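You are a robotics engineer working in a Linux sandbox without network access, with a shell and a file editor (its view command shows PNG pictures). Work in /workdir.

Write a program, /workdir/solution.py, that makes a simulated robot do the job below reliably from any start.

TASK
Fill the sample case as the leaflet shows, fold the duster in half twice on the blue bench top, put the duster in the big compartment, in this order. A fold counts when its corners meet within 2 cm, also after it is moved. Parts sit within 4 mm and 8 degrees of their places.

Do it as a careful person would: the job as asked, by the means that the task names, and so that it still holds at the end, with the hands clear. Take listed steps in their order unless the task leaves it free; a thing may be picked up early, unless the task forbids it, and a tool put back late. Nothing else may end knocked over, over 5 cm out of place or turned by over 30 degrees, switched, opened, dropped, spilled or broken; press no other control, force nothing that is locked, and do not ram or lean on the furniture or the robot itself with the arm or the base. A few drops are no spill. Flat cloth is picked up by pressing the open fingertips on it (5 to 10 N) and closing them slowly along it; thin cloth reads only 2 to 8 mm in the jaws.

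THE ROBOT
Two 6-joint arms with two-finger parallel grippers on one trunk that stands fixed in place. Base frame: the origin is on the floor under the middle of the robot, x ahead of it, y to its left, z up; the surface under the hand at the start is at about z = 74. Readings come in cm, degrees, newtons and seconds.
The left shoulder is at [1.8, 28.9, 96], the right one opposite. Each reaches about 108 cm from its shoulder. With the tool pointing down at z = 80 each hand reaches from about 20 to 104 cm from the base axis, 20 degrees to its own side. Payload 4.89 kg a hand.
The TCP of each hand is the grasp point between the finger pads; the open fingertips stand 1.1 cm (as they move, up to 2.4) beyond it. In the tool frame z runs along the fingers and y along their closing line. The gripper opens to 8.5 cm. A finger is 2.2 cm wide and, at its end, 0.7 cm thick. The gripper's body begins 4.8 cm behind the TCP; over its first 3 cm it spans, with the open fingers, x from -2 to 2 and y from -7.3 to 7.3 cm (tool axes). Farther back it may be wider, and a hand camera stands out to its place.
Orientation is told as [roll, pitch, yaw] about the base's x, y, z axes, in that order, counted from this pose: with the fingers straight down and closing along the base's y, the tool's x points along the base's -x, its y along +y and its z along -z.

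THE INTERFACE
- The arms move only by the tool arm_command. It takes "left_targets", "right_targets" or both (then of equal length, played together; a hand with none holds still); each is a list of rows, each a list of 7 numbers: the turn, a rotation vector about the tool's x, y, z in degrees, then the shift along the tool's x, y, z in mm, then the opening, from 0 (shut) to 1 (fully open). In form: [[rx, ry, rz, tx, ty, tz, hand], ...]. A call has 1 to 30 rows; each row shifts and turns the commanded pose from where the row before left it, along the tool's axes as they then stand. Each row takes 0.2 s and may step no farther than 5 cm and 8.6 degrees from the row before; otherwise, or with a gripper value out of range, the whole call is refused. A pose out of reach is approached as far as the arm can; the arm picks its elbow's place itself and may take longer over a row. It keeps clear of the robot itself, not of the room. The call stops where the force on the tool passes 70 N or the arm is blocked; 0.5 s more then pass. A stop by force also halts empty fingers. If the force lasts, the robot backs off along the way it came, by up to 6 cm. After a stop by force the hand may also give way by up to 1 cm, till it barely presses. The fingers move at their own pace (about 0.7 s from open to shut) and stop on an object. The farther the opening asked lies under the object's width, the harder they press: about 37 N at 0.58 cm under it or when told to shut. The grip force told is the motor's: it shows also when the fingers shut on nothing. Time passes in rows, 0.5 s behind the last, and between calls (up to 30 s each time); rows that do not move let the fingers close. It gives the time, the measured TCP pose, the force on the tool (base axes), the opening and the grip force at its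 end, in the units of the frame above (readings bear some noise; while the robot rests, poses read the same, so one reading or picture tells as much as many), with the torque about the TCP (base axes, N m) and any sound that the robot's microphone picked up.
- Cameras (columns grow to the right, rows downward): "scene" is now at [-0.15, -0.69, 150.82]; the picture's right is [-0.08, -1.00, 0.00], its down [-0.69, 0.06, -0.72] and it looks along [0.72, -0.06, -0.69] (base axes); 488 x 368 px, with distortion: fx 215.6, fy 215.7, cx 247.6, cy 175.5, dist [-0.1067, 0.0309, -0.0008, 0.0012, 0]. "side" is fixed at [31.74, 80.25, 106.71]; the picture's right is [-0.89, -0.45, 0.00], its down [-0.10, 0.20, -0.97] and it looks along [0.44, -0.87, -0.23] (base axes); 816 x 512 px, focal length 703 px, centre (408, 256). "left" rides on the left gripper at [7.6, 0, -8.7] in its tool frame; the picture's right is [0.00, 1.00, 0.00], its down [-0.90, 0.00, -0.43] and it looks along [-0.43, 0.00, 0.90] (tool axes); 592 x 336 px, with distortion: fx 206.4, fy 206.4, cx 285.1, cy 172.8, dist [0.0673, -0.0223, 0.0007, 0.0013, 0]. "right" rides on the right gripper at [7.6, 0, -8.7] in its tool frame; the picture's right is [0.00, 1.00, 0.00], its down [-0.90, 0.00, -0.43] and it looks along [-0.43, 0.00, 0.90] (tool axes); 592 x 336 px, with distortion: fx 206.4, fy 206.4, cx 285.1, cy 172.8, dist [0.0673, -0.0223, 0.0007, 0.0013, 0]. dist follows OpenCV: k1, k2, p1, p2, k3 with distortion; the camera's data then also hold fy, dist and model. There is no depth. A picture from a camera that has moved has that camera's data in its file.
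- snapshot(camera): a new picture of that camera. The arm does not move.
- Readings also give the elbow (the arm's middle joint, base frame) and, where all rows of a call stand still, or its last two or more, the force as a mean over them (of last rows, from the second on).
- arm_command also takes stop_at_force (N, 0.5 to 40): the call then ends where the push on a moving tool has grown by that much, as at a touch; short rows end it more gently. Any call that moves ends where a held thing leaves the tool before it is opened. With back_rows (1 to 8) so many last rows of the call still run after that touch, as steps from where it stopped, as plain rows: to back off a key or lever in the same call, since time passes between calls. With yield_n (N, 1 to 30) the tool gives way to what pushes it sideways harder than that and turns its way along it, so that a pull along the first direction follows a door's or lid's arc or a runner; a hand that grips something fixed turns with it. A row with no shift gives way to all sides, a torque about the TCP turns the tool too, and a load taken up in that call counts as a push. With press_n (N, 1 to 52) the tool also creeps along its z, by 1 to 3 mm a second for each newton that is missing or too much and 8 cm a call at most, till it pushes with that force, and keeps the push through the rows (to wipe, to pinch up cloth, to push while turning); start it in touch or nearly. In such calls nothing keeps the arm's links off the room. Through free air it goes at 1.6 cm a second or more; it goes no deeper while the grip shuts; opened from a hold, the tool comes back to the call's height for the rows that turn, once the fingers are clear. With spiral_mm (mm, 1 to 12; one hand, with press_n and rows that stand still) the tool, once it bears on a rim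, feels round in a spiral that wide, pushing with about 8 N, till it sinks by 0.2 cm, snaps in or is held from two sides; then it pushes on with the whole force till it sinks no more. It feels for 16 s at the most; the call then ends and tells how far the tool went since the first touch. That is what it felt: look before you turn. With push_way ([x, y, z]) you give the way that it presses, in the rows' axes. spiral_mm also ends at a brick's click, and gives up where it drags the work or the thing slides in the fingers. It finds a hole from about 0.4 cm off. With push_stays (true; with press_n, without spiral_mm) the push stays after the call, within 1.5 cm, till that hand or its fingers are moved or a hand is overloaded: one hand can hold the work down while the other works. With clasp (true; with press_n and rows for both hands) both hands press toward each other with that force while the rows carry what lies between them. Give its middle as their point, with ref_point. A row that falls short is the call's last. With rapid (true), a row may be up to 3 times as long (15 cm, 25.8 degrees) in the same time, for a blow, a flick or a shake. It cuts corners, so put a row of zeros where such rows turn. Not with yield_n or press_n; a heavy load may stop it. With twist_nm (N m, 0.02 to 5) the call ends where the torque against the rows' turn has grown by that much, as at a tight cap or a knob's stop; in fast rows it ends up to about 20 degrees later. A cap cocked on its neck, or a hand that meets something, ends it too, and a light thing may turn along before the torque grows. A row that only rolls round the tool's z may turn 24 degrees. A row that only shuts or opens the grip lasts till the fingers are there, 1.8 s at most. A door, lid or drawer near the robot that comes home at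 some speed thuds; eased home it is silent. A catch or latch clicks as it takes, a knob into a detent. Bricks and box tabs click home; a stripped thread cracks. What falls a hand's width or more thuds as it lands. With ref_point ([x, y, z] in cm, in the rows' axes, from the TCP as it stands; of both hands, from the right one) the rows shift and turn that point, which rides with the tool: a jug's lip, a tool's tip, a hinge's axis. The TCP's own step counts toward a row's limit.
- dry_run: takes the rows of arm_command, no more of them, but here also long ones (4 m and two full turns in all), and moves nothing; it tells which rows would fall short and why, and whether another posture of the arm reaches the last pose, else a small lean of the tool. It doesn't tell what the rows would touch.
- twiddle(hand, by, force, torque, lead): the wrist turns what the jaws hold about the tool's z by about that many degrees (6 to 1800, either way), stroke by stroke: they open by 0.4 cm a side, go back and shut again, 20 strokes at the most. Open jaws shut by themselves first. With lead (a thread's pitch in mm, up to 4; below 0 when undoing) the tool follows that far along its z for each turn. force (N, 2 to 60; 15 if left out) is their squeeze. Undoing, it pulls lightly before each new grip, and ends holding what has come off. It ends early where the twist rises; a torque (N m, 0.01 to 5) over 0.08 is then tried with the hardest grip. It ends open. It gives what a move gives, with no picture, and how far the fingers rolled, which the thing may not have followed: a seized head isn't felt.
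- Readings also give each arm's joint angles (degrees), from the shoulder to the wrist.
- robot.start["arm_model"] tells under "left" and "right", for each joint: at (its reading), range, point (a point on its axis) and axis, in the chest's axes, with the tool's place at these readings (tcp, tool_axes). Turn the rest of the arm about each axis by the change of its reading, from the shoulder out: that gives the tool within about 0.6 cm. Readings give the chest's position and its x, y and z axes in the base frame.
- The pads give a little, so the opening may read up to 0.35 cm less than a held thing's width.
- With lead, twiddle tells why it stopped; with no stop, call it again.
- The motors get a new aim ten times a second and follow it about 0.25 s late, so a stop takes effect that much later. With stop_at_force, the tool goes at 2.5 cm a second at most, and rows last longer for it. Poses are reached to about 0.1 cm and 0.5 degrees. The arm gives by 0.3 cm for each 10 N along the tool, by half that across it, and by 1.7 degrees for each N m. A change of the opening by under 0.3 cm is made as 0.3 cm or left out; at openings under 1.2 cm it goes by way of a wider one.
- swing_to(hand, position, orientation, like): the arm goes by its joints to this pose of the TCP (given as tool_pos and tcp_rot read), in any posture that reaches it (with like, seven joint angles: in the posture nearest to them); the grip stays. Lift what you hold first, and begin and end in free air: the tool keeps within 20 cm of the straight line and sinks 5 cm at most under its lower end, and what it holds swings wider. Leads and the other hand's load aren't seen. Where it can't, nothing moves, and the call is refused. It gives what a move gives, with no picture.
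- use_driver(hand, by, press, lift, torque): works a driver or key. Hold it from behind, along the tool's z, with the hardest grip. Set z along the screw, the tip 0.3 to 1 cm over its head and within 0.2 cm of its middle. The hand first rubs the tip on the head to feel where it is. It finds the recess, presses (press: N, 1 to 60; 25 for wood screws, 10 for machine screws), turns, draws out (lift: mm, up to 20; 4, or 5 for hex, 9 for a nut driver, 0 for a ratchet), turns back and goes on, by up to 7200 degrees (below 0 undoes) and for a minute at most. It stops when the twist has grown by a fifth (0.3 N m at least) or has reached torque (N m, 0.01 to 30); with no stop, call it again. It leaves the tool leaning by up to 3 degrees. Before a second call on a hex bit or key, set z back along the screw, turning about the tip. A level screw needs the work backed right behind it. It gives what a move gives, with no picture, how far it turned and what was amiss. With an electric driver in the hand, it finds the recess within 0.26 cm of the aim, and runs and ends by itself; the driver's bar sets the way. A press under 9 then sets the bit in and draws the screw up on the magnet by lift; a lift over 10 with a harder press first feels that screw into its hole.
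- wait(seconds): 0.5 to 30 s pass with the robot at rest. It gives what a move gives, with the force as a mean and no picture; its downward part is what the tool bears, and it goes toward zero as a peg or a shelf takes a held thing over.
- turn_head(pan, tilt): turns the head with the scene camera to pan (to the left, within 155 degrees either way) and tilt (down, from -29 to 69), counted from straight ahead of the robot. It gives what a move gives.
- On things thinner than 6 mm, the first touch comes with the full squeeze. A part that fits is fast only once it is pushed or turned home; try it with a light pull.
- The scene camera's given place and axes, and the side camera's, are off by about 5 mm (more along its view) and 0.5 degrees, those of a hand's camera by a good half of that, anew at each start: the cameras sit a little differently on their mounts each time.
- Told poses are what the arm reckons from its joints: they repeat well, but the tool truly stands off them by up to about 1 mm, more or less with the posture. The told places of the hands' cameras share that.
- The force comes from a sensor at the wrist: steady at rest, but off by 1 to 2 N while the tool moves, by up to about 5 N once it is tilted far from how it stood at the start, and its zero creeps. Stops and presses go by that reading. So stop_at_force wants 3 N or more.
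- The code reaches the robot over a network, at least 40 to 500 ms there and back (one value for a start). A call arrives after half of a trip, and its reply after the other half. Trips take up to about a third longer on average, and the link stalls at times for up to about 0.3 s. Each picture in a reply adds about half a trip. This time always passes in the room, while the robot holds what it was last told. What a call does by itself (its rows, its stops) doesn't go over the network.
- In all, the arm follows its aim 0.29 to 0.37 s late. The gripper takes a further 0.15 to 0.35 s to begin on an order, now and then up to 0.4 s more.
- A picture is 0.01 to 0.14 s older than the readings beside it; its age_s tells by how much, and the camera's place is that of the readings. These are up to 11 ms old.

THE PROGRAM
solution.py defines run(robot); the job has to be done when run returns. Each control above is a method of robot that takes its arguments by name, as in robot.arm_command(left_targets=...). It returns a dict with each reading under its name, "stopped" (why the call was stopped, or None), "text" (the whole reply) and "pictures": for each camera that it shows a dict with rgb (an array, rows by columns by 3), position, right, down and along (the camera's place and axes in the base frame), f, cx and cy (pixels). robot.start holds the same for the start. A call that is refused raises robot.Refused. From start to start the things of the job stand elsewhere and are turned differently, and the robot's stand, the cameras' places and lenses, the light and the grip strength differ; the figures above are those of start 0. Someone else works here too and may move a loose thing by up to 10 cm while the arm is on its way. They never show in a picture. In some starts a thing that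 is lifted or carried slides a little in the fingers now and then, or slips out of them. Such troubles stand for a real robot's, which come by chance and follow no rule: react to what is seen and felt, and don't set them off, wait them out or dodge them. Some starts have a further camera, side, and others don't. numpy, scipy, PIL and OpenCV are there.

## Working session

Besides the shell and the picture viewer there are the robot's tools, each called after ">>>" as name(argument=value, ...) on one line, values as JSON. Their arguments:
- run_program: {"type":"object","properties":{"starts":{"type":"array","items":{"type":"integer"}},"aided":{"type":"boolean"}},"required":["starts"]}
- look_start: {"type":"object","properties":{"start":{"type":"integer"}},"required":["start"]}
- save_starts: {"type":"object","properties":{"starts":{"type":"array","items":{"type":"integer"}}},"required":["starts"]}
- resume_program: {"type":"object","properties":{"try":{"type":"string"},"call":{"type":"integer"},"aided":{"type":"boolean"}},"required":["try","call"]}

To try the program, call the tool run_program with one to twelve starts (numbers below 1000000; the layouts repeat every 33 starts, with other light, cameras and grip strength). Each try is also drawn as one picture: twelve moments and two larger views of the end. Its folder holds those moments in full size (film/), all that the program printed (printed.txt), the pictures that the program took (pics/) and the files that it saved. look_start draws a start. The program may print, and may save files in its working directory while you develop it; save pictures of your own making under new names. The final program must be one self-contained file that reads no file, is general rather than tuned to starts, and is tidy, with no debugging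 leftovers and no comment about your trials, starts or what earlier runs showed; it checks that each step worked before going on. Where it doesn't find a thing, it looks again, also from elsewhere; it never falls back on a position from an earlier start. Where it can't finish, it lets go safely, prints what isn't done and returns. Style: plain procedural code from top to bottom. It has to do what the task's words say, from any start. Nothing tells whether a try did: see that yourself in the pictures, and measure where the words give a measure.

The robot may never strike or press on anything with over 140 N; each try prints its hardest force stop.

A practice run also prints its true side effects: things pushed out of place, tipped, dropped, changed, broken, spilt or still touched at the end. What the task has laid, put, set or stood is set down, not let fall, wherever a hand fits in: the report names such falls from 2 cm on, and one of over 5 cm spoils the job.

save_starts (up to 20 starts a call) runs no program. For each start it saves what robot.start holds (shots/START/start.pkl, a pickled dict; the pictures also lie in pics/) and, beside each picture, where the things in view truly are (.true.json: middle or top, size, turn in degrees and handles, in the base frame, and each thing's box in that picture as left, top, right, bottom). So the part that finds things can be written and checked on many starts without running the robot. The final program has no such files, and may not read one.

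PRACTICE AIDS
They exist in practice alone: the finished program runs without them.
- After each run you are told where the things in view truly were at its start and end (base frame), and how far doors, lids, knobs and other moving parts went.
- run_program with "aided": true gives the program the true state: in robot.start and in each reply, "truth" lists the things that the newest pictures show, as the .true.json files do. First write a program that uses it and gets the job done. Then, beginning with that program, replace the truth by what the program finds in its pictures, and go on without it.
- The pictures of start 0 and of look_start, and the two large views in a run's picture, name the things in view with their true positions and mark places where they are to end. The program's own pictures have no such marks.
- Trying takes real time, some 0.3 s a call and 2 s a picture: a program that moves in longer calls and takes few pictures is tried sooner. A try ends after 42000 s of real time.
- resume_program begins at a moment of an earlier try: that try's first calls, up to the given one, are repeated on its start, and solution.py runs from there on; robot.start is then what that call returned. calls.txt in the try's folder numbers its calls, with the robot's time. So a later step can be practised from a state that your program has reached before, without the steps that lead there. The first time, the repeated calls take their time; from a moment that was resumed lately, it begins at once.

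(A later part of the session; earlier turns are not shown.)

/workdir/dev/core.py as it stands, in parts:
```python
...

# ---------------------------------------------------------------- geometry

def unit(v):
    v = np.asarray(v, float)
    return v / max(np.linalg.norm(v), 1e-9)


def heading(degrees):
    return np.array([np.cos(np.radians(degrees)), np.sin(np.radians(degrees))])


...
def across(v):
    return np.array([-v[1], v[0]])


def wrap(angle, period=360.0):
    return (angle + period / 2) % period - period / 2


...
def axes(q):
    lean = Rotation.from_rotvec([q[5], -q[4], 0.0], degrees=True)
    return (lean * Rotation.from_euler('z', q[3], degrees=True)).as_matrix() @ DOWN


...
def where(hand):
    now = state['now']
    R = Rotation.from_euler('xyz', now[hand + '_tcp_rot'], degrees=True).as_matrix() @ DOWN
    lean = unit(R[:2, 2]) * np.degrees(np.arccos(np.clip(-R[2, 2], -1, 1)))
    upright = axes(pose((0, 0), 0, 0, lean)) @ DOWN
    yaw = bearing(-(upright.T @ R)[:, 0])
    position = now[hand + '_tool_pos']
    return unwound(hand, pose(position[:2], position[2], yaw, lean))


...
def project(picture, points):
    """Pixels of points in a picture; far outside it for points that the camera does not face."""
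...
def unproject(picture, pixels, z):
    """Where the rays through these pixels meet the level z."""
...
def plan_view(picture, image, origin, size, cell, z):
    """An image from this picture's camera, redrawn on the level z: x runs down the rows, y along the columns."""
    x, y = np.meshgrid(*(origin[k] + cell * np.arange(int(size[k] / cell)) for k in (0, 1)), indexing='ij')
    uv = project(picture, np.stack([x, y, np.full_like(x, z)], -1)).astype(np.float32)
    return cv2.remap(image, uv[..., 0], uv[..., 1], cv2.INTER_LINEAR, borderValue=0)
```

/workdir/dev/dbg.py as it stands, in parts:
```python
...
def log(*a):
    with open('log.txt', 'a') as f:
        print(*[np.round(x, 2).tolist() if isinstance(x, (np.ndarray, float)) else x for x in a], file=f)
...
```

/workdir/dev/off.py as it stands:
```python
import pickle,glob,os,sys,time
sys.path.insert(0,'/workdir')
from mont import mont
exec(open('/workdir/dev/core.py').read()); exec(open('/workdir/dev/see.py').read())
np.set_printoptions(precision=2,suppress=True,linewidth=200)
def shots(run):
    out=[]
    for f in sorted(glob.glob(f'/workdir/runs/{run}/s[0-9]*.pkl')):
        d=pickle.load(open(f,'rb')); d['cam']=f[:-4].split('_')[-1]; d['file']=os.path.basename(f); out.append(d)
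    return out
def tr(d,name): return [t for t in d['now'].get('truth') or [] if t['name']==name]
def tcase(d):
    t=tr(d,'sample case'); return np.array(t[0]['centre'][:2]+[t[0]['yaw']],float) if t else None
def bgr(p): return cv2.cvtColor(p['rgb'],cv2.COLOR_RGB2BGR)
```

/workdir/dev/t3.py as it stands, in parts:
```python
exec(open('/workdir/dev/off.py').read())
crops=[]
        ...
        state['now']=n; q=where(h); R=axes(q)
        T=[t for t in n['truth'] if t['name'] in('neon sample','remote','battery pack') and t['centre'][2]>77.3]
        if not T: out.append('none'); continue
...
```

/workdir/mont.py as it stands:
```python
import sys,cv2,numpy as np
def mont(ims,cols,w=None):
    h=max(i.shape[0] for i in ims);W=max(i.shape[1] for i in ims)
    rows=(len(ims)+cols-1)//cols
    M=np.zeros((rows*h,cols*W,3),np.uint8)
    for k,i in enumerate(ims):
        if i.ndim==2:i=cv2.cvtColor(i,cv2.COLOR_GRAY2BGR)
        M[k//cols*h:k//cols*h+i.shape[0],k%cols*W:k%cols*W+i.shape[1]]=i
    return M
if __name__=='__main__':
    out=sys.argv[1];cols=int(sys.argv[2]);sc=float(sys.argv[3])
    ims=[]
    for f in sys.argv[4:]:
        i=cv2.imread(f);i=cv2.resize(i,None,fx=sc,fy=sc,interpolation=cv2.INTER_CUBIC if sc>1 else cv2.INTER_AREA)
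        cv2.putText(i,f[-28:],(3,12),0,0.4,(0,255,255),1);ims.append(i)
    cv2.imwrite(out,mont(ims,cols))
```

View /workdir/tmp/a.png

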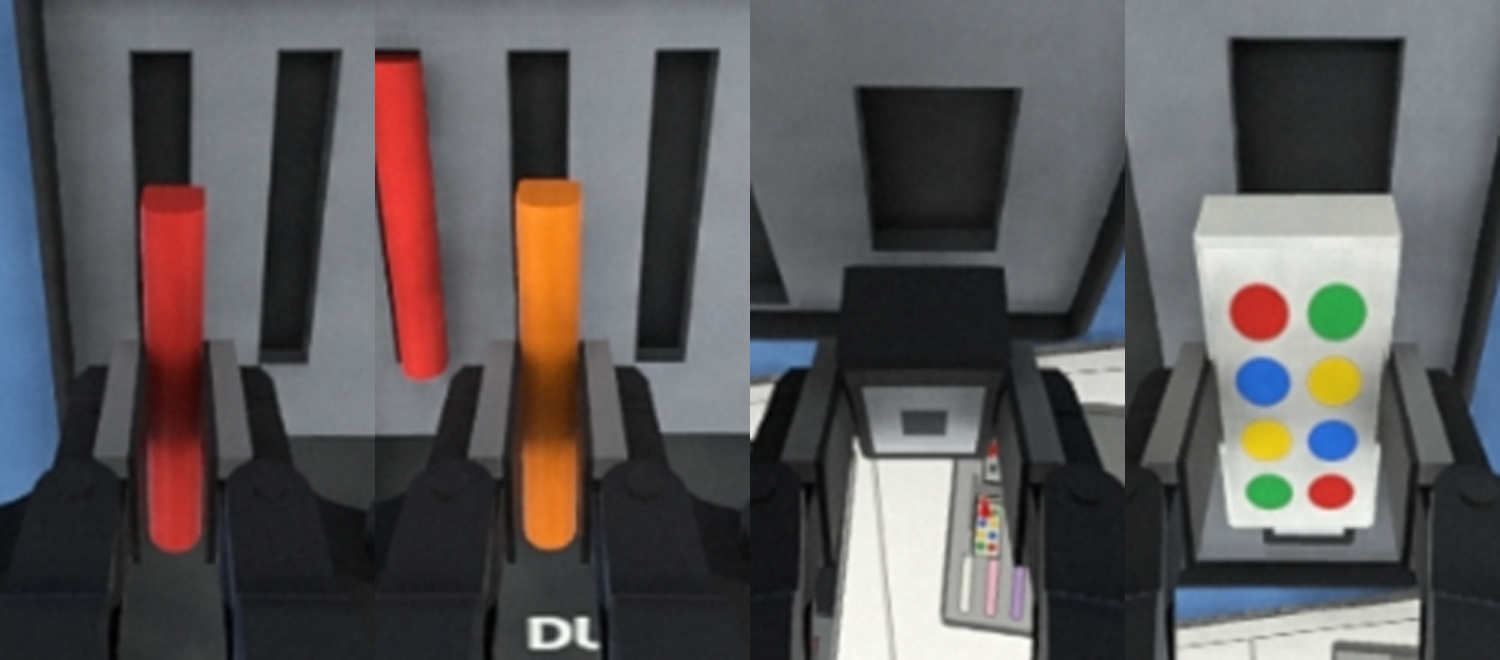

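```bash
cd /workdir; cat > dev/see.py <<'E'


def placed(frame, points):
    """Points given in a frame (x, y, yaw), in the base frame."""
    points = np.asarray(points, float)
    return frame[:2] + points[..., :1] * heading(frame[2]) + points[..., 1:2] * heading(frame[2] + 90)


def within(frame, points):
    """Points of the base frame, in a frame (x, y, yaw)."""
    return (np.asarray(points, float) - frame[:2]) @ np.stack([heading(frame[2]), heading(frame[2] + 90)], 1)


def raised(points, z):
    points = np.asarray(points, float)
    return np.concatenate([points, np.full_like(points[..., :1], z)], -1)


def rectangle(half):
    return np.array([[1, 1], [-1, 1], [-1, -1], [1, -1]]) * half


def sample(image, pixels):
    pixels = np.asarray(pixels, np.float32)
    return cv2.remap(image, pixels[..., 0], pixels[..., 1], cv2.INTER_LINEAR, borderValue=0)


def corrected(picture, error):
    """The picture with its camera shifted along and turned about the camera's own axes."""
    frame = np.stack([picture[k] for k in ('right', 'down', 'along')], 1)
    turned = frame @ Rotation.from_rotvec(error[3:], degrees=True).as_matrix()
    return {**picture, 'position': picture['position'] + frame @ error[:3],
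            'right': turned[:, 0], 'down': turned[:, 1], 'along': turned[:, 2]}


def colour_gain(picture):
    """The factors that bring this camera's picture of the bench top to one standard blue."""
    colours = plan_view(picture, picture['rgb'], (64, picture['position'][1] - 30), (36, 60), 0.5, BENCH)
    colours = colours.reshape(-1, 3).astype(np.float32)
    blue = colours[(colours[:, 2] > 1.3 * colours[:, 0]) & (colours[:, 2] > 80)]
    return np.float32(BLUE / np.median(blue, 0)) if len(blue) > 200 else np.ones(3, np.float32)


def likeness(picture, name):
    """How much each pixel has the colour of this thing, from 0 to 1."""
    colours = picture['colours']
    total = colours.sum(-1)
    chroma = colours[..., :2] / np.maximum(total, 1)[..., None]
    off = {key: np.linalg.norm(chroma - np.float32(value), axis=-1) for key, value in CHROMA.items()}
    own = off.pop(name if name in CHROMA else 'white')
    like = np.clip(0.5 + (np.min(list(off.values()), 0) - own) / 0.04, 0, 1) * np.clip((total - 90) / 60, 0, 1)
    if name in ('white', 'remote'):
        like *= np.clip((total / 3 - 140) / 65, 0, 1)
    elif name in ('battery pack', 'foam'):
        like *= np.clip((total / 3 - 65) / 50, 0, 1)
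    return like.astype(np.float32)


def find_edges(picture, like, ends, reach):
    """Looks across short lines (their ends in pixels, the thing on their right) for the thing's edge.

    Returns the pixels of the edge, and for which of the lines it was found.
    """
    middle, along = ends.mean(1), ends[:, 1] - ends[:, 0]
    outward = along[:, ::-1] * [1, -1] / np.maximum(np.linalg.norm(along, axis=1, keepdims=True), 1e-9)
    steps = np.arange(-reach - 2.5, reach + 2.6, 0.5)
    lines = middle[:, None] + steps[:, None] * outward[:, None]
    colours, inside = sample(picture['colours'], lines), sample(like, lines)
    slope = np.linalg.norm(colours[:, 7:-3] - colours[:, 3:-7], axis=-1)
    drop = inside[:, 1:-9] - inside[:, 9:-1]
    peak = (slope * np.clip(drop, 0, 0.4))[:, 1:-1].argmax(1) + 1
    k = np.arange(len(ends))
    before, top, after = (slope[k, peak + d] for d in (-1, 0, 1))
    offset = steps[peak + 5] + 0.25 * np.clip((after - before) / np.maximum(2 * top - before - after, 1e-6), -2, 2)
    in_view = ((lines > 1) & (lines < np.array(like.shape[::-1]) - 2)).all((1, 2))
    return middle + offset[:, None] * outward, in_view & (drop[k, peak] > 0.2) & (top > 15)


def edge_misses(ends, pixels):
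    along = ends[:, 1] - ends[:, 0]
    rel = pixels - ends.mean(1)
    return (rel[:, 0] * along[:, 1] - rel[:, 1] * along[:, 0]) / np.maximum(np.linalg.norm(along, axis=1), 1e-9)


def cut_up(a, b, count):
    points = np.linspace(a, b, count + 1)
    return np.stack([points[:-1], points[1:]], 1)


# ---------------------------------------------------------------- the case

def pocket(name):
    half = COMPARTMENT if name == 'duster' else (np.array(SIZE[name][:2]) + PLAY) / 2
    return PLACE[name] + rectangle(half)


def foam_edges(empty):
    """The foam's edges round the big compartment and the empty pockets, as short lines in the case's frame."""
    lines = []
    for name in ('duster', *empty):
        corners = pocket(name)
        for k in (3, 0) if name == 'duster' else range(4):
            a, b = corners[k], corners[(k + 1) % 4]
            lines.append(cut_up(a + 0.25 * unit(b - a), b - 0.25 * unit(b - a), max(4, int(np.linalg.norm(b - a) * 1.2))))
    return np.concatenate(lines)


def fit_case(pictures, case, empty, doubt=0.01):
    """Fits the case, and within the given doubt the camera's error, to the foam's edges.

    Returns the case, the error and the share of the edges in view that lie where they should.
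    """
    lines = foam_edges(empty)
    likes = [likeness(picture, 'foam') for picture in pictures]

    def drawn(x):
        return [project(corrected(picture, x[3:]), raised(placed(case + x[:3], lines), FOAM)) for picture in pictures]

    def misses(x):
        return np.concatenate([edge_misses(ends[good], pixels[good]) for ends, (pixels, good) in zip(drawn(x), found)]
                              + [x[3:] / doubt, x[:3] / 10])

    x = np.zeros(9)
    for reach in (7, 3, 2):
        found = [find_edges(*given, reach) for given in zip(pictures, likes, drawn(x))]
        x = least_squares(misses, x, loss='cauchy', f_scale=reach / 4, max_nfev=12).x
    in_view = sum(((ends > 6) & (ends < (586, 200))).all((1, 2)).sum() for ends in drawn(x))
    return case + x[:3], x[3:], (abs(misses(x)[:-9]) < 0.8).sum() / max(in_view, 40)


def spot_case(picture):
    """The case's rough place, from the pattern of its foam, and how well that pattern fits."""
    cell, origin, half = 0.4, np.array([45.0, picture['position'][1] - 55]), 54
    grey = plan_view(picture, likeness(picture, 'foam') - np.float32(picture['colours'].max(-1) < 90), origin, (80, 110), cell, FOAM)
    best = (-1.0, None)
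    for yaw in range(0, 360, 3):
        pattern = np.zeros((2 * half + 1,) * 2, np.float32)
        for corners, value in [(rectangle(CASE), -1), (rectangle(CASE - 0.7), 1)] + [(pocket(name), -1) for name in PLACE]:
            polygon = placed(np.array([0, 0, yaw]), corners)[:, ::-1] / cell + half
            cv2.fillConvexPoly(pattern, np.int32(polygon * 16), value, shift=4)
        _, score, _, at = cv2.minMaxLoc(cv2.filter2D(grey, -1, pattern / abs(pattern).sum(), borderType=cv2.BORDER_CONSTANT))
        if score > best[0]:
            best = score, np.array([*(origin + cell * np.array(at[::-1])), yaw])
    return best[::-1]


# ---------------------------------------------------------------- the parts
# A part's pose is the middle of its underside, the bearing of its length, and the rise of its front end in degrees.

def part_axes(part):
    return Rotation.from_euler('yz', [-part[4], part[3]], degrees=True).as_matrix()


def shape(name):
    """The corners of what is seen of a part, in its own axes: its body, or the battery's label."""
    width, length, height = SIZE[name]
    if name == 'battery pack':
        return raised(rectangle(LABEL), height)
    if name == 'remote':
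        top = [(width / 2, height), (-width / 2, height)]
    else:
        top = [(0, height - width / 2) + heading(angle) * width / 2 for angle in range(0, 181, 30)]
    return np.array([(end * length / 2, *corner) for end in (1, -1) for corner in top + [(-width / 2, 0), (width / 2, 0)]])


def nudged(part, x):
    return part + [*(part_axes(part) @ x[:3]), *x[3:]]


def outline(picture, name, part):
    """The part's outline in a picture, as short lines in the part's own axes."""
    corners = shape(name)
    pixels = project(picture, part[:3] + corners @ part_axes(part).T)
    hull = cv2.convexHull(np.float32(pixels), returnPoints=False).ravel()
    return np.concatenate([cut_up(corners[a], corners[b], int(np.clip(np.linalg.norm(pixels[a] - pixels[b]) / 3, 1, 12)))
                           for a, b in zip(hull, np.roll(hull, -1))])


def fit_part(pictures, name, part, doubt, first=5):
    """Fits a part's pose to its outline; doubt is along, across and up, then in bearing and rise.

    Returns the pose and the share of the outline that lies where it should.
    """
    likes = [likeness(picture, name) for picture in pictures]

    def drawn(x):
        moved = nudged(part, x)
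        return [project(picture, moved[:3] + own @ part_axes(moved).T) for picture, own in zip(pictures, lines)]

    def misses(x):
        return np.concatenate([edge_misses(ends[good], pixels[good]) for ends, (pixels, good) in zip(drawn(x), found)]
                              + [x / doubt])

    x = np.zeros(5)
    for reach in (first, 3, 2):
        lines = [outline(picture, name, nudged(part, x)) for picture in pictures]
        found = [find_edges(*given, reach) for given in zip(pictures, likes, drawn(x))]
        x = least_squares(misses, x, loss='soft_l1', f_scale=reach / 4, max_nfev=12).x
    return nudged(part, x), (abs(misses(x)[:-5]) < 1.0).sum() / sum(map(len, lines))


def level_at(xy, name):
    """The height of what a part at this place lies on."""
    uv = within(state['case'], xy)
    if (abs(uv) > CASE).any():
        return BENCH
    sunk = (abs(uv - PLACE['duster']) < COMPARTMENT).all() or np.linalg.norm(uv - PLACE[name]) < 0.5
    return FLOOR if sunk else FOAM


def spot_part(picture, name):
    """The part's pose if this picture shows it on the bench or on the case, else None."""
    mask = cv2.morphologyEx(np.uint8(likeness(picture, name) > 0.5), cv2.MORPH_CLOSE, np.ones((3, 3)))
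    bench = likeness(picture, 'bench')
    width, length = 2 * LABEL[::-1] if name == 'battery pack' else SIZE[name][:2]
    height = SIZE[name][2] * (1.0 if name == 'battery pack' else 0.6)
    best = (0.0, None)
    for contour in cv2.findContours(mask, cv2.RETR_LIST, cv2.CHAIN_APPROX_NONE)[0]:
        if not 16 < len(contour) < 500:
            continue
        level = level_at(unproject(picture, contour, BENCH + height).mean(0), name)
        middle, sides, angle = cv2.minAreaRect(np.float32(unproject(picture, contour, level + height)))
        if not (0.45 * width < min(sides) < width + 1.6 and 0.7 * length < max(sides) < length + 2.0):
            continue
        frame = np.array([*middle, angle + 90 * (sides[1] > sides[0])])
        ring = placed(frame, [heading(a) * (np.array(SIZE[name][1::-1]) / 2 + 2.0) for a in range(0, 360, 15)])
        on_bench = sample(bench, project(picture, raised(ring, BENCH))[None])[0] > 0.5
        on_case = (abs(within(state['case'], ring)) < CASE + 0.5).all(1)
        lettering = (abs(within(state['case'], middle) - PLACE['duster']) < (5.0, 1.0)).all() and name not in STICKS[:-1]
        if (on_bench | on_case).mean() < 0.5 or lettering:
            continue
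        part, share = fit_part([picture], name, np.array([*middle, level, frame[2], 0.0]), (1, 1, 0.05, 10, 0.5))
        if share > max(best[0], 0.5):
            best = share, part
    return best[1]
E
cat > dev/const.py <<'E'
import cv2
import numpy as np
from scipy.optimize import least_squares
from scipy.spatial.transform import Rotation

# Lengths are in cm and angles in degrees, all in the base frame.
HANDS = ('left', 'right')
SIDE = {'left': 1.0, 'right': -1.0}
OTHER = {'left': 'right', 'right': 'left'}
DOWN = np.diag([-1.0, 1.0, -1.0])
JAWS = 8.5

# The heights of the bench top, of the pockets' floor and of the foam.
BENCH, FLOOR, FOAM = 74.0, 74.5, 75.3
# The parts in the leaflet's order: their width, length and height, and the middle of their pockets in the case's frame.
STICKS = ('red', 'orange', 'yellow', 'green', 'blue', 'purple', 'pink', 'white')
PARTS = STICKS + ('battery pack', 'remote')
SIZE = {**{name: (1.2, 8.0, 1.5) for name in STICKS}, 'battery pack': (3.0, 5.0, 2.2), 'remote': (3.4, 8.0, 1.7)}
PLACE = {**{name: (3.272 * (k - 3.5), 10.4) for k, name in enumerate(STICKS)},
         'battery pack': (9.93, -10.35), 'remote': (9.93, -1.12), 'duster': (-4.0, -6.0)}
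PLAY = 0.15
# Half sizes of the case, of its big compartment and of the battery's label.
CASE = np.array([14.5, 16.5])
COMPARTMENT = np.array([9.78, 9.8])
LABEL = np.array([1.6, 1.2])
# The bench top's standard colour, and the shares of red and green in each thing's colour.
BLUE = np.array([100.0, 147.0, 200.0])
CHROMA = {'red': (0.64, 0.185), 'orange': (0.53, 0.335), 'yellow': (0.44, 0.415), 'green': (0.19, 0.54),
          'blue': (0.14, 0.30), 'purple': (0.34, 0.20), 'pink': (0.385, 0.27), 'white': (0.33, 0.333),
          'bench': (0.224, 0.329)}

state = {}
E
python3 - <<'E'
s=open('/workdir/dev/core.py').read()
i=s.index('\n\n# ---------------------------------------------------------------- geometry')
open('/workdir/dev/core.py','w').write(s[i:])
o=open('/workdir/dev/off.py').read()
o=o.replace("exec(open('/workdir/dev/core.py').read());","exec(open('/workdir/dev/const.py').read()); exec(open('/workdir/dev/core.py').read());")
o=o.replace("out.append(d)\n    return out","""out.append(d)
        if 'colours' not in d['pic']:
            if d['cam'] not in G: G[d['cam']]=colour_gain(d['pic'])
            d['pic']['colours']=d['pic']['rgb']*G[d['cam']]
    return out""").replace("    out=[]\n    for f in sorted(glob","    out=[]; G={}\n    for f in sorted(glob")
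o=o.replace("t=tr(d,'sample case');","t=[t for t in tr(d,'sample case') if t['centre'][0]>60];")
o+='''
def tparts(d):
    out={}
    st=tr(d,'neon sample')
    if len(st)==8: out.update(zip(STICKS,st))
    for n in PARTS[8:]:
        if tr(d,n): out[n]=tr(d,n)[0]
    return out
'''
open('/workdir/dev/off.py','w').write(o)
E
cat > dev/t4.py <<'E'
exec(open('/workdir/dev/off.py').read())
for s in [0,1,2,4,5,6,7,8,16,17,20,22]:
    S=shots(f'008_start{s}')
    d=S[1]; p=d['pic']; t0=time.time()
    c,sc=spot_case(p); t1=time.time()
    c2,e,sh=fit_case([p],c,PARTS,0.3); state['case']=c2
    out=[]; T=tparts(d); t2=time.time()
    for n in PARTS:
        q=spot_part(p,n)
        if q is None: out.append(n[:3]+':none'+('@%d'%T[n]['centre'][0] if n in T else '')); continue
        if n in T:
            err=np.linalg.norm(q[:2]-T[n]['centre'][:2]); da=wrap(q[3]-T[n]['yaw']-90,180)
            if err>0.6 or abs(da)>3: out.append('%s:%.1f/%.0f'%(n[:3],err,da))
    print(s,round(sc,2),c2-tcase(d),round(sh,2),out,len(T),np.array([t1-t0,t2-t1,time.time()-t2]))
E
python3 dev/t4.py
```

```text
0 0.81 [-0.01 -0.2   0.03] 1.0 ['rem:none@99'] 10 [0.41 0.08 1.77]
1 0.78 [ 0.01 -0.33 -0.65] 1.0 ['rem:none@94'] 10 [0.4  0.08 1.67]
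2 0.73 [ 0.79 -0.62 -0.49] 1.0 ['blu:0.6/-2', 'pin:10.2/-41', 'rem:none@87'] 10 [0.39 0.08 1.66]
4 0.78 [ 0.23 -0.74 -0.4 ] 1.0 ['blu:none@64'] 10 [0.39 0.08 1.52]
5 0.71 [  0.04  -0.33 360.64] 1.0 ['yel:none@63', 'rem:none@87'] 10 [0.38 0.08 1.65]
6 0.75 [ -0.08  -0.23 360.26] 1.0 ['blu:none@62', 'pur:none@61'] 10 [0.38 0.09 1.48]
7 0.75 [ 0.43 -0.1  -0.18] 1.01 ['ora:none@62', 'pur:none@89', 'pin:46.8/54'] 10 [0.39 0.08 1.5 ]
8 0.76 [-0.59  0.03  0.71] 1.0 ['blu:none@72', 'pur:none@92'] 10 [0.38 0.08 1.56]
16 0.8 [ 0.55 -0.73 -0.66] 1.0 ['rem:0.9/-0'] 10 [0.39 0.09 1.46]
17 0.8 [ 0.26 -0.51 -0.59] 1.0 ['bat:53.0/71'] 10 [0.39 0.09 1.67]
20 0.75 [  0.33   0.17 360.29] 1.0 ['whi:none@62', 'rem:0.9/0'] 10 [0.5  0.07 1.56]
22 0.78 [  0.4   -0.24 360.26] 1.0 ['blu:none@63'] 10 [0.4  0.09 1.62]
```

```bash
cd /workdir; cat > dev/t5.py <<'E'
exec(open('/workdir/dev/off.py').read())
ims=[]
COL={'red':(0,0,255),'orange':(0,140,255),'yellow':(0,255,255),'green':(0,200,0),'blue':(255,0,0),'purple':(200,0,140),'pink':(200,160,255),'white':(255,255,255),'bench':(70,50,30)}
for s in [2,7,8]:
    p=shots(f'008_start{s}')[1]['pic']
    m=np.zeros_like(p['rgb'])
    for n,c in COL.items(): m[likeness(p,n)>0.5]=c
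    ims+= [cv2.resize(x[0:200,110:350],None,fx=2.2,fy=2.2,interpolation=cv2.INTER_NEAREST) for x in (bgr(p),m)]
cv2.imwrite('tmp/a.png',mont(ims[0::2]+ims[1::2],3))
E
python3 dev/t5.py
```

```text
(no output)
```

View /workdir/tmp/a.png

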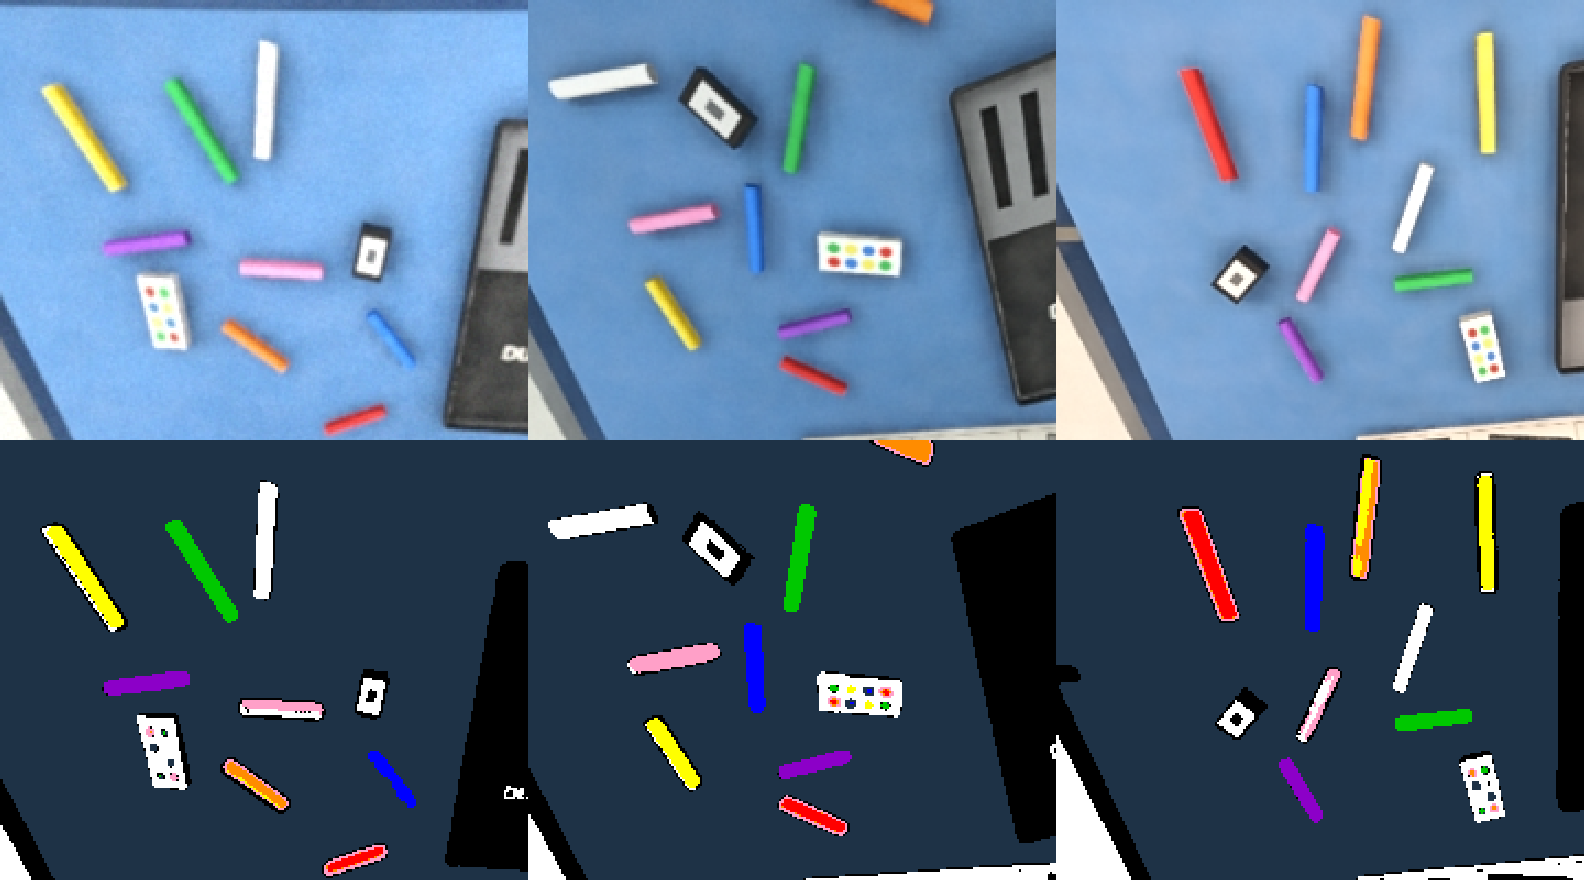

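```bash
cd /workdir; cat > dev/t6.py <<'E'
exec(open('/workdir/dev/off.py').read())
acc={}; lab=[]
for s in [1,5,6,7,20]:
    for d in shots(f'008_start{s}')[1:12]:
        p=d['pic']; T=tparts(d)
        if d['cam']!='right' or d['now']['right_grip_force']>10: continue
        for n,t in T.items():
            if n not in STICKS: continue
            a=heading(t['yaw']+90); P=np.array(t['centre'][:2])+np.array([[(k*a+j*across(a)) for k in (-2,-1,0,1,2)] for j in np.arange(-.8,.81,.1)])
            uv=project(p,raised(P,t['centre'][2]+0.5))
            if not ((uv>2)&(uv<(590,200))).all() or np.linalg.norm(uv[0,0]-uv[0,-1])<25: continue
            v=np.median(sample(p['colours'],uv),1); k=np.linalg.norm(v/v.sum(1,keepdims=True)-BLUE/BLUE.sum(),axis=1); v=v[k>0.8*k.max()]
            acc.setdefault(n,[]).append((v[v.sum(1).argmax()],np.median(v/v.sum(1,keepdims=True),0)))
for n in STICKS: print(n,len(acc[n]),np.median([a[0] for a in acc[n]],0).round(),np.percentile([a[1][:2] for a in acc[n]],[10,50,90],axis=0).round(3).tolist())
for s in [0,2,8,16]:
    S=shots(f'008_start{s}'); print(s,[ (1/colour_gain(d['pic']))[1].round(2).item() for d in S[1:14] if d['cam']=='right'])
d=[d for d in shots('008_start16') if d['now']['right_grip_force']<10 and tr(d,'battery pack')]
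for e in d:
    t=tr(e,'battery pack')[0]; p=e['pic']; uv=project(p,[*t['centre'][:2],76.2])
    if abs(uv[0]-285)<15 and t['centre'][2]<75.3:
        f=np.array([*t['centre'][:2],t['yaw']+90]); k=np.arange(-3,3,0.02)
        for ax in (0,1):
            pts=np.stack([k,k*0+(0.8,1.2)[ax]],1)[:,::(1,-1)[ax]]
            g=sample(p['colours'],project(p,raised(placed(f,pts),76.2))[None])[0,:,0]; print(ax,k[g>140][[0,-1]])
        break
E
python3 dev/t6.py
```

```text
red 8 [255.  67.  58.] [[0.657, 0.171], [0.667, 0.176], [0.682, 0.182]]
orange 16 [275. 163.  63.] [[0.524, 0.318], [0.554, 0.325], [0.579, 0.336]]
yellow 10 [271. 260.  87.] [[0.434, 0.415], [0.453, 0.418], [0.475, 0.425]]
green 13 [ 74. 220. 110.] [[0.183, 0.546], [0.185, 0.548], [0.187, 0.553]]
blue 9 [ 69. 155. 260.] [[0.123, 0.292], [0.133, 0.305], [0.142, 0.315]]
purple 8 [183. 102. 250.] [[0.336, 0.187], [0.34, 0.19], [0.342, 0.193]]
pink 6 [281. 195. 250.] [[0.383, 0.257], [0.396, 0.261], [0.407, 0.271]]
white 5 [283. 284. 278.] [[0.33, 0.333], [0.333, 0.336], [0.335, 0.337]]
0 [1.1100000143051147, 1.1200000047683716, 0.9300000071525574, 1.059999942779541, 1.090000033378601, 1.0199999809265137, 0.9300000071525574, 0.9599999785423279, 0.9399999976158142, 1.0099999904632568, 1.0700000524520874, 1.0099999904632568, 1.0]
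2 [1.2200000286102295, 1.1399999856948853, 1.1200000047683716, 1.1100000143051147, 1.2000000476837158, 1.1200000047683716, 1.1799999475479126, 1.159999966621399, 1.1399999856948853, 1.1100000143051147, 1.159999966621399, 1.1299999952316284, 1.1699999570846558]
8 [1.090000033378601, 1.100000023841858, 1.0099999904632568, 1.0700000524520874, 1.059999942779541, 1.1100000143051147, 1.2000000476837158, 1.0700000524520874, 1.0099999904632568, 0.9900000095367432, 1.0199999809265137, 1.059999942779541, 1.0299999713897705]
16 [1.0099999904632568, 0.9900000095367432, 1.0099999904632568, 1.100000023841858, 0.9800000190734863, 1.1299999952316284, 0.9700000286102295, 0.9399999976158142, 1.149999976158142, 0.9800000190734863, 1.1399999856948853, 0.9800000190734863, 1.0700000524520874]
0 [-0.16  1.6 ]
1 [-0.78  1.2 ]
```

```bash
cd /workdir; python3 - <<'E'
s=open('dev/const.py').read()
i=s.index("# The bench top's standard"); j=s.index("\nstate = {}")
s=s[:i]+"""# Each thing's colour in full light, in a picture that is balanced on the bench top.
COLOUR = {'red': (262, 69, 62), 'orange': (290, 170, 66), 'yellow': (284, 264, 82), 'green': (74, 220, 110),
          'blue': (69, 152, 275), 'purple': (183, 102, 252), 'pink': (292, 194, 254), 'white': (283, 285, 287),
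          'bench': (100, 147, 200)}
"""+s[j:]
open('dev/const.py','w').write(s)
s=open('dev/see.py').read()
i=s.index("def colour_gain"); j=s.index("def find_edges")
s=s[:i]+'''def balanced(picture, gain):
    """The picture with its colours balanced on the bench top; where that is out of view, by the given gain."""
    colours = plan_view(picture, picture['rgb'], (62, picture['position'][1] - 30), (40, 60), 0.5, BENCH)
    colours = colours.reshape(-1, 3).astype(np.float32)
    blue = colours[(colours[:, 2] > 1.3 * colours[:, 0]) & (colours[:, 2] > 1.15 * colours[:, 1]) & (colours[:, 2] > 80)]
    if len(blue) > 600:
        gain = np.float32(COLOUR['bench'] / np.median(blue, 0))
    colours = picture['rgb'] * gain
    shares = colours / np.maximum(colours.sum(-1, keepdims=True), 1)
    off = {}
    for name, colour in COLOUR.items():
        tones = np.float32([colour, np.minimum(colour, 255 * gain)])
        off[name] = np.minimum(*(np.hypot(shares[..., 0] - tone[0], shares[..., 1] - tone[1])
                                 for tone in tones / tones.sum(1, keepdims=True)))
    return {**picture, 'gain': gain, 'colours': colours, 'light': colours.mean(-1), 'off': off}


def likeness(picture, name):
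    """How much each pixel has the colour of this thing, from 0 to 1."""
    off = dict(picture['off'])
    own = off.pop(name if name in off else 'white')
    dim, bright = {'white': (140, 205), 'remote': (140, 205), 'battery pack': (65, 115), 'foam': (65, 115)}.get(name, (30, 50))
    return (np.clip(0.5 + (np.min(list(off.values()), 0) - own) / 0.04, 0, 1)
            * np.clip((picture['light'] - dim) / (bright - dim), 0, 1))


'''+s[j:]
s=s.replace('''        if share > max(best[0], 0.5):
            best = share, part''','''        if DEBUG: print(name, part, share, filled(picture, name, part))
        if share > max(best[0], 0.4) and filled(picture, name, part) > 0.4:
            best = share, part''')
s=s.replace('''def level_at''','''def filled(picture, name, part):
    """The share of the part's outline that is filled with the part's colour."""
    mask = np.zeros(picture['light'].shape, np.uint8)
    pixels = project(picture, part[:3] + shape(name) @ part_axes(part).T)
    cv2.fillConvexPoly(mask, cv2.convexHull(np.int32(pixels * 16)), 1, shift=4)
    return cv2.mean(likeness(picture, name), mask)[0]


def level_at''')
open('dev/see.py','w').write(s)
o=open('dev/off.py').read()
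o=o.replace("""        if 'colours' not in d['pic']:
            if d['cam'] not in G: G[d['cam']]=colour_gain(d['pic'])
            d['pic']['colours']=d['pic']['rgb']*G[d['cam']]
""","""        if len(out)<=n: d['pic']=balanced(d['pic'],G.get(d['cam'],np.ones(3,np.float32))); G[d['cam']]=d['pic']['gain']
""").replace("def shots(run):","DEBUG=0\ndef shots(run,n=999):")
open('dev/off.py','w').write(o)
E
sed -i "s/S=shots(f'008_start{s}')/S=shots(f'008_start{s}',2)/" dev/t4.py; python3 dev/t4.py
```

```text
0 0.81 [-0.01 -0.2   0.03] 1.0 ['rem:none@99'] 10 [0.53 0.06 0.45]
1 0.78 [ 0.01 -0.33 -0.65] 1.0 ['rem:none@94'] 10 [0.52 0.07 0.42]
2 0.71 [ 0.79 -0.62 -0.49] 1.0 ['blu:0.7/-1', 'rem:0.7/0'] 10 [0.39 0.05 0.32]
4 0.78 [ 0.23 -0.74 -0.4 ] 1.0 [] 10 [0.38 0.05 0.3 ]
5 0.71 [  0.04  -0.33 360.64] 1.0 ['rem:none@87'] 10 [0.38 0.04 0.32]
6 0.75 [ -0.08  -0.23 360.26] 1.0 ['blu:none@62', 'pur:none@61'] 10 [0.39 0.06 0.26]
7 0.75 [ 0.43 -0.1  -0.18] 1.01 ['ora:none@62'] 10 [0.39 0.05 0.29]
8 0.76 [-0.59  0.03  0.71] 1.0 ['pur:0.2/-3'] 10 [0.39 0.05 0.32]
16 0.8 [ 0.55 -0.73 -0.66] 1.0 ['pur:0.3/3', 'rem:0.9/-0'] 10 [0.39 0.06 0.28]
17 0.8 [ 0.26 -0.51 -0.59] 1.0 ['bat:52.9/70'] 10 [0.39 0.06 0.34]
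20 0.75 [  0.33   0.17 360.29] 1.0 ['whi:none@62', 'rem:0.9/0'] 10 [0.38 0.04 0.34]
22 0.78 [  0.4   -0.24 360.26] 1.0 ['blu:none@63'] 10 [0.43 0.06 0.3 ]
```

```bash
cd /workdir; cat > dev/t7.py <<'E'
exec(open('/workdir/dev/off.py').read())
ims=[]
DEBUG=1
for s,n in [(0,'remote'),(1,'remote'),(5,'remote'),(17,'battery pack')]:
    d=shots(f'008_start{s}',2)[1]; p=d['pic']; state['case']=tcase(d)
    q=spot_part(p,n)
    c=q[:3] if q is not None else tparts(d)[n]['centre']
    u,v=project(p,c).astype(int); v=max(v,30); u=max(u,30)
    ims+=[cv2.resize(x[v-30:v+30,u-30:u+30],None,fx=3,fy=3,interpolation=cv2.INTER_NEAREST) for x in (bgr(p),np.uint8(likeness(p,n)*255))]
cv2.imwrite('tmp/a.png',mont(ims,8))
E
python3 dev/t7.py
```

```text
remote [ 99.82 -26.73  74.    83.82   0.  ] 0.3076923076923077 0.5667805875504487
remote [ 86.78   3.16  74.5  164.91  -0.01] 0.42857142857142855 0.1473826665681236
remote [ 94.55 -20.29  73.99  73.71  -0.03] 0.4 0.6722395271102019
remote [ 81.9    6.66  74.5  175.17  -0.01] 0.3783783783783784 0.16343636223199282
remote [ 87.25 -18.41  73.99 139.98  -0.  ] 0.34375 0.6827875887578349
battery pack [144.43 -53.02  74.   109.22   0.01] 1.0 0.781778293185764
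battery pack [102.68 -20.19  74.    39.12   0.03] 1.0 0.9893947523832322
battery pack [90.72  8.11 75.3   2.35  0.  ] 0.0 0.0010770873769241221
```

View /workdir/tmp/a.png

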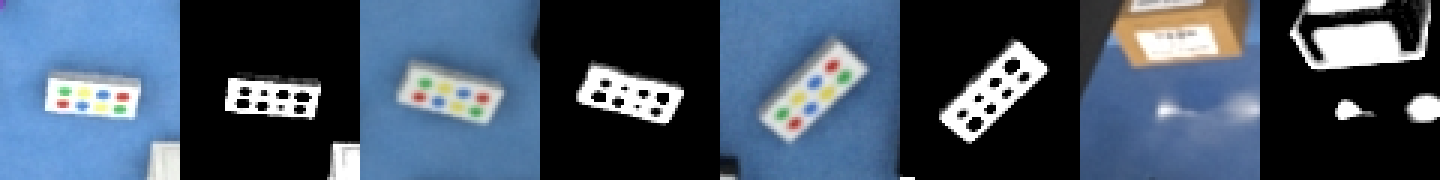

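```bash
cd /workdir; python3 - <<'E'
s=open('dev/see.py').read()
i=s.index("def shape"); j=s.index("def nudged")
s=s[:i]+'''def shape(name, part):
    """The corners of what stands out of a part, in its own axes.

    That is a stick's body, the battery's label, and the remote's top face (in the hand, its body).
    """
    width, length, height = SIZE[name]
    if name == 'battery pack':
        return raised(rectangle(LABEL), height)
    if name == 'remote':
        return np.concatenate([raised(rectangle((length / 2, width / 2)), z) for z in ((height, 0) if part[2] > CARRY - 0.8 else (height,))])
    section = [(0, height - width / 2) + heading(angle) * width / 2 for angle in range(0, 181, 30)] + [(-width / 2, 0), (width / 2, 0)]
    return np.array([(end * length / 2, *corner) for end in (1, -1) for corner in section])


'''+s[j:]
s=s.replace("corners = shape(name)","corners = shape(name, part)").replace("shape(name) @","shape(name, part) @")
s=s.replace("if (on_bench | on_case).mean() < 0.5 or lettering:","if (on_bench | on_case).mean() < 0.5 or lettering or not 50 < middle[0] < 120:")
open('dev/see.py','w').write(s)
s=open('dev/const.py').read()
s=s.replace("# The parts in the leaflet's order","# The height at which a part's underside is carried.\nCARRY = 77.4\n# The parts in the leaflet's order")
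open('dev/const.py','w').write(s)
E
cat > dev/t8.py <<'E'
exec(open('/workdir/dev/off.py').read())
import re
A={k:[] for k in ('pick','hand','seat')}
for s in [0,2,4,5,6,7,16,20]:
    S=shots(f'008_start{s}')
    names=[m.group(1) for m in re.finditer(r'(\w+) plan \(',open(f'runs/008_start{s}/log.txt').read())]
    names=[n if n!='battery' else 'battery pack' for n in names]
    for k,n in enumerate(names):
        a,b,c=S[2+3*k:5+3*k]; empty=[m for m in PARTS if m not in names[:k]]
        def near(d,xy): return min([t for t in d['now']['truth'] if t['name']==('neon sample' if n in STICKS else n)] or [None],key=lambda t:t and np.linalg.norm(np.array(t['centre'])-xy))
        state['case']=tcase(S[1]); q=spot_part(a['pic'],n)
        if q is None: print(s,n,'not spotted'); continue
        t=near(a,q[:3]); A['pick'].append((s,n,*(q[:2]-t['centre'][:2]),wrap(q[3]-t['yaw']-90,180)))
        if b['now'][b['cam']+'_finger_gap']<0.5: continue
        state['now']=b['now']; w=where(b['cam']); t=near(b,w[:3])
        true=np.array([*t['centre'][:2],t['centre'][2]-t['size'][2]/2,w[3],0])
        f0,sh=fit_part([b['pic']],n,true,(0.5,0.3,0.2,0.5,3),9)
        f1,sh1=fit_part([b['pic']],n,nudged(true,np.array([0.4,0,-0.2,0,4])),(0.5,0.3,0.2,0.5,3),9)
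        cs,e,shc=fit_case([b['pic']],tcase(b),empty)
        A['hand'].append((s,n,*(part_axes(true).T@(f0[:3]-true[:3])),f0[4],sh,*(part_axes(true).T@(f1[:3]-f0[:3]))[[0,2]],f1[4]-f0[4],sh1,shc,*within(np.array([0,0,w[3]]),cs[:2]-tcase(b)[:2])))
        cs,e,shc=fit_case([c['pic']],tcase(c),[m for m in empty if m!=n])
        goal=np.array([*placed(cs,PLACE[n]),FLOOR,cs[2]+90+180*(heading(cs[2]+90)@heading(w[3])<0),0]); t=near(c,goal[:3])
        f,sh=fit_part([c['pic']],n,goal,(0.5,0.3,0.3,3,4))
        A['seat'].append((t['foot_top_z'][1]-t['size'][2]-74.5,s,n,*(part_axes(goal).T@(f[:3]-goal[:3])),wrap(f[3]-goal[3]),f[4],sh,shc))
P=np.array([a[2:] for a in A['pick']]); print('pick',abs(P).max(0),P.std(0))
H=np.array([a[2:] for a in A['hand']]); print('hand: d(3) rise share | redo dx dz rise share | case share dcase')
for kind in (STICKS[:7],('white',),('battery pack',),('remote',)):
    m=[a[1] in kind for a in A['hand']]; print(kind[0]); print(np.percentile(H[m],[0,50,100],axis=0))
ok=np.array([a[3:] for a in A['seat'] if a[0]<0.15]); print('seated',len(ok)); print(np.percentile(ok,[0,5,50,95,100],axis=0))
for a in A['seat']:
    if a[0]>=0.15: print(round(a[0],1),a[1],a[2],np.array(a[3:]))
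E
python3 dev/t4.py | cut -c1-90; python3 dev/t8.py
```

```text
0 0.81 [-0.01 -0.2   0.03] 1.0 [] 10 [0.43 0.04 0.29]
1 0.78 [ 0.01 -0.33 -0.65] 1.0 [] 10 [0.38 0.04 0.3 ]
2 0.71 [ 0.79 -0.62 -0.49] 1.0 ['blu:0.7/-1'] 10 [0.38 0.05 0.3 ]
4 0.78 [ 0.23 -0.74 -0.4 ] 1.0 [] 10 [0.37 0.05 0.28]
5 0.71 [  0.04  -0.33 360.64] 1.0 [] 10 [0.42 0.04 0.31]
6 0.75 [ -0.08  -0.23 360.26] 1.0 ['blu:none@62', 'pur:none@61'] 10 [0.39 0.06 0.25]
7 0.75 [ 0.43 -0.1  -0.18] 1.01 ['ora:none@62'] 10 [0.39 0.05 0.27]
8 0.76 [-0.59  0.03  0.71] 1.0 ['pur:0.2/-3'] 10 [0.39 0.07 0.34]
16 0.8 [ 0.55 -0.73 -0.66] 1.0 ['pur:0.3/3'] 10 [0.42 0.07 0.29]
17 0.8 [ 0.26 -0.51 -0.59] 1.0 [] 10 [0.4  0.06 0.32]
20 0.75 [  0.33   0.17 360.29] 1.0 ['whi:none@62'] 10 [0.44 0.05 0.45]
22 0.78 [  0.4   -0.24 360.26] 1.0 ['blu:none@63'] 10 [0.4  0.06 0.3 ]
pick [0.49 0.63 1.01] [0.18 0.16 0.37]
hand: d(3) rise share | redo dx dz rise share | case share dcase
red
[[-0.35 -0.2  -0.36 -1.46  0.62  0.03 -0.32  0.46  0.58  0.79 -0.9  -0.3 ]
 [ 0.04  0.03 -0.05  1.75  0.82  0.09 -0.15  1.81  0.84  1.35 -0.05 -0.02]
 [ 0.49  0.27  0.48  4.96  0.93  0.17 -0.04  3.64  0.95  1.95  0.61  0.22]]
white
[[-0.13 -0.11 -0.19  0.69  0.76  0.05 -0.17  1.3   0.76  0.71 -0.27 -0.12]
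 [ 0.02  0.06 -0.06  1.44  0.79  0.08 -0.15  1.93  0.79  1.05 -0.   -0.01]
 [ 0.4   0.27  0.2   2.96  0.84  0.09 -0.1   2.01  0.84  1.4   0.34  0.27]]
battery pack
[[  0.6   -0.16  -0.74   3.14   0.37   0.    -1.08 -25.56   0.76   0.57  -0.34  -0.06]
 [  0.82   0.05  -0.26   8.97   1.     0.01  -0.01   0.05   1.     0.92  -0.02   0.02]
 [  0.95   0.3    0.16  29.32   1.     0.19  -0.     0.24   1.     1.23   0.12   0.38]]
remote
[[-0.21 -0.19 -0.34 -1.99  0.75  0.   -0.03  0.03  0.71  0.62 -0.2  -0.12]
 [ 0.12  0.07 -0.04 -1.19  0.79  0.01 -0.01  0.11  0.78  0.9  -0.02 -0.02]
 [ 0.43  0.3   0.23 -0.21  0.88  0.02 -0.01  0.23  0.88  1.3   0.35  0.33]]
seated 54
[[ -0.95  -0.16  -0.88  -0.9  -21.04   0.72   0.78]
 [ -0.62  -0.11  -0.55  -0.77 -15.04   0.81   0.97]
 [  0.24  -0.02  -0.19   0.03  -1.15   1.     1.31]
 [  0.75   0.09   1.69   0.55   9.98   1.     2.06]
 [  0.79   0.11   2.84   0.7   14.75   1.     2.55]]
0.9 2 green [ 0.49 -0.06  0.34  1.33  1.1   0.89  1.32]
0.8 2 white [ 0.24  0.03  0.61 -1.36  2.18  1.    2.17]
0.5 5 red [ -2.2    0.16   3.9    0.41 -18.97   0.83   1.  ]
0.8 5 orange [ 0.38 -0.1   0.28 -0.13  6.85  0.97  0.99]
0.5 5 yellow [ -1.19   0.05   4.69   0.59 -29.16   0.85   1.01]
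0.8 5 green [-0.01 -0.07  0.93 -0.08  4.07  0.89  1.01]
0.8 5 blue [ 0.24 -0.1   0.36 -0.05 11.57  0.94  0.97]
1.2 5 battery pack [-0.38  0.05 -0.4   0.21  0.02  0.27  1.55]
0.9 6 green [ 0.89 -0.07  0.37 -0.37  0.46  0.89  1.  ]
0.9 6 purple [ 0.89 -0.09 -0.09 -0.24  0.22  0.72  1.01]
0.8 6 pink [-0.17  0.57  0.77  2.81 -0.15  0.67  0.83]
0.9 6 white [ 0.87 -0.02  0.32  1.8   1.75  0.89  0.97]
0.9 6 remote [ 0.6  -0.19  0.6  -0.92  6.9   1.    1.02]
0.8 7 green [ 0.39 -0.25  0.32 -0.1  -0.09  0.69  1.38]
0.8 7 blue [ 0.24 -0.25  0.13 -0.51 -0.44  0.72  1.46]
0.8 7 purple [ 0.05 -0.35  0.06 -0.31 -0.43  0.67  2.1 ]
0.8 7 pink [ 0.11 -0.73  0.32 -2.72  0.13  1.    2.27]
0.8 16 pink [ 0.04 -0.07  0.58 -1.04  4.92  1.    2.1 ]
0.8 20 blue [-0.07  0.01 -0.22 -1.01 -1.18  1.    1.02]
0.9 20 pink [-0.6   0.07  0.06  0.04 -1.14  0.77  1.  ]
```

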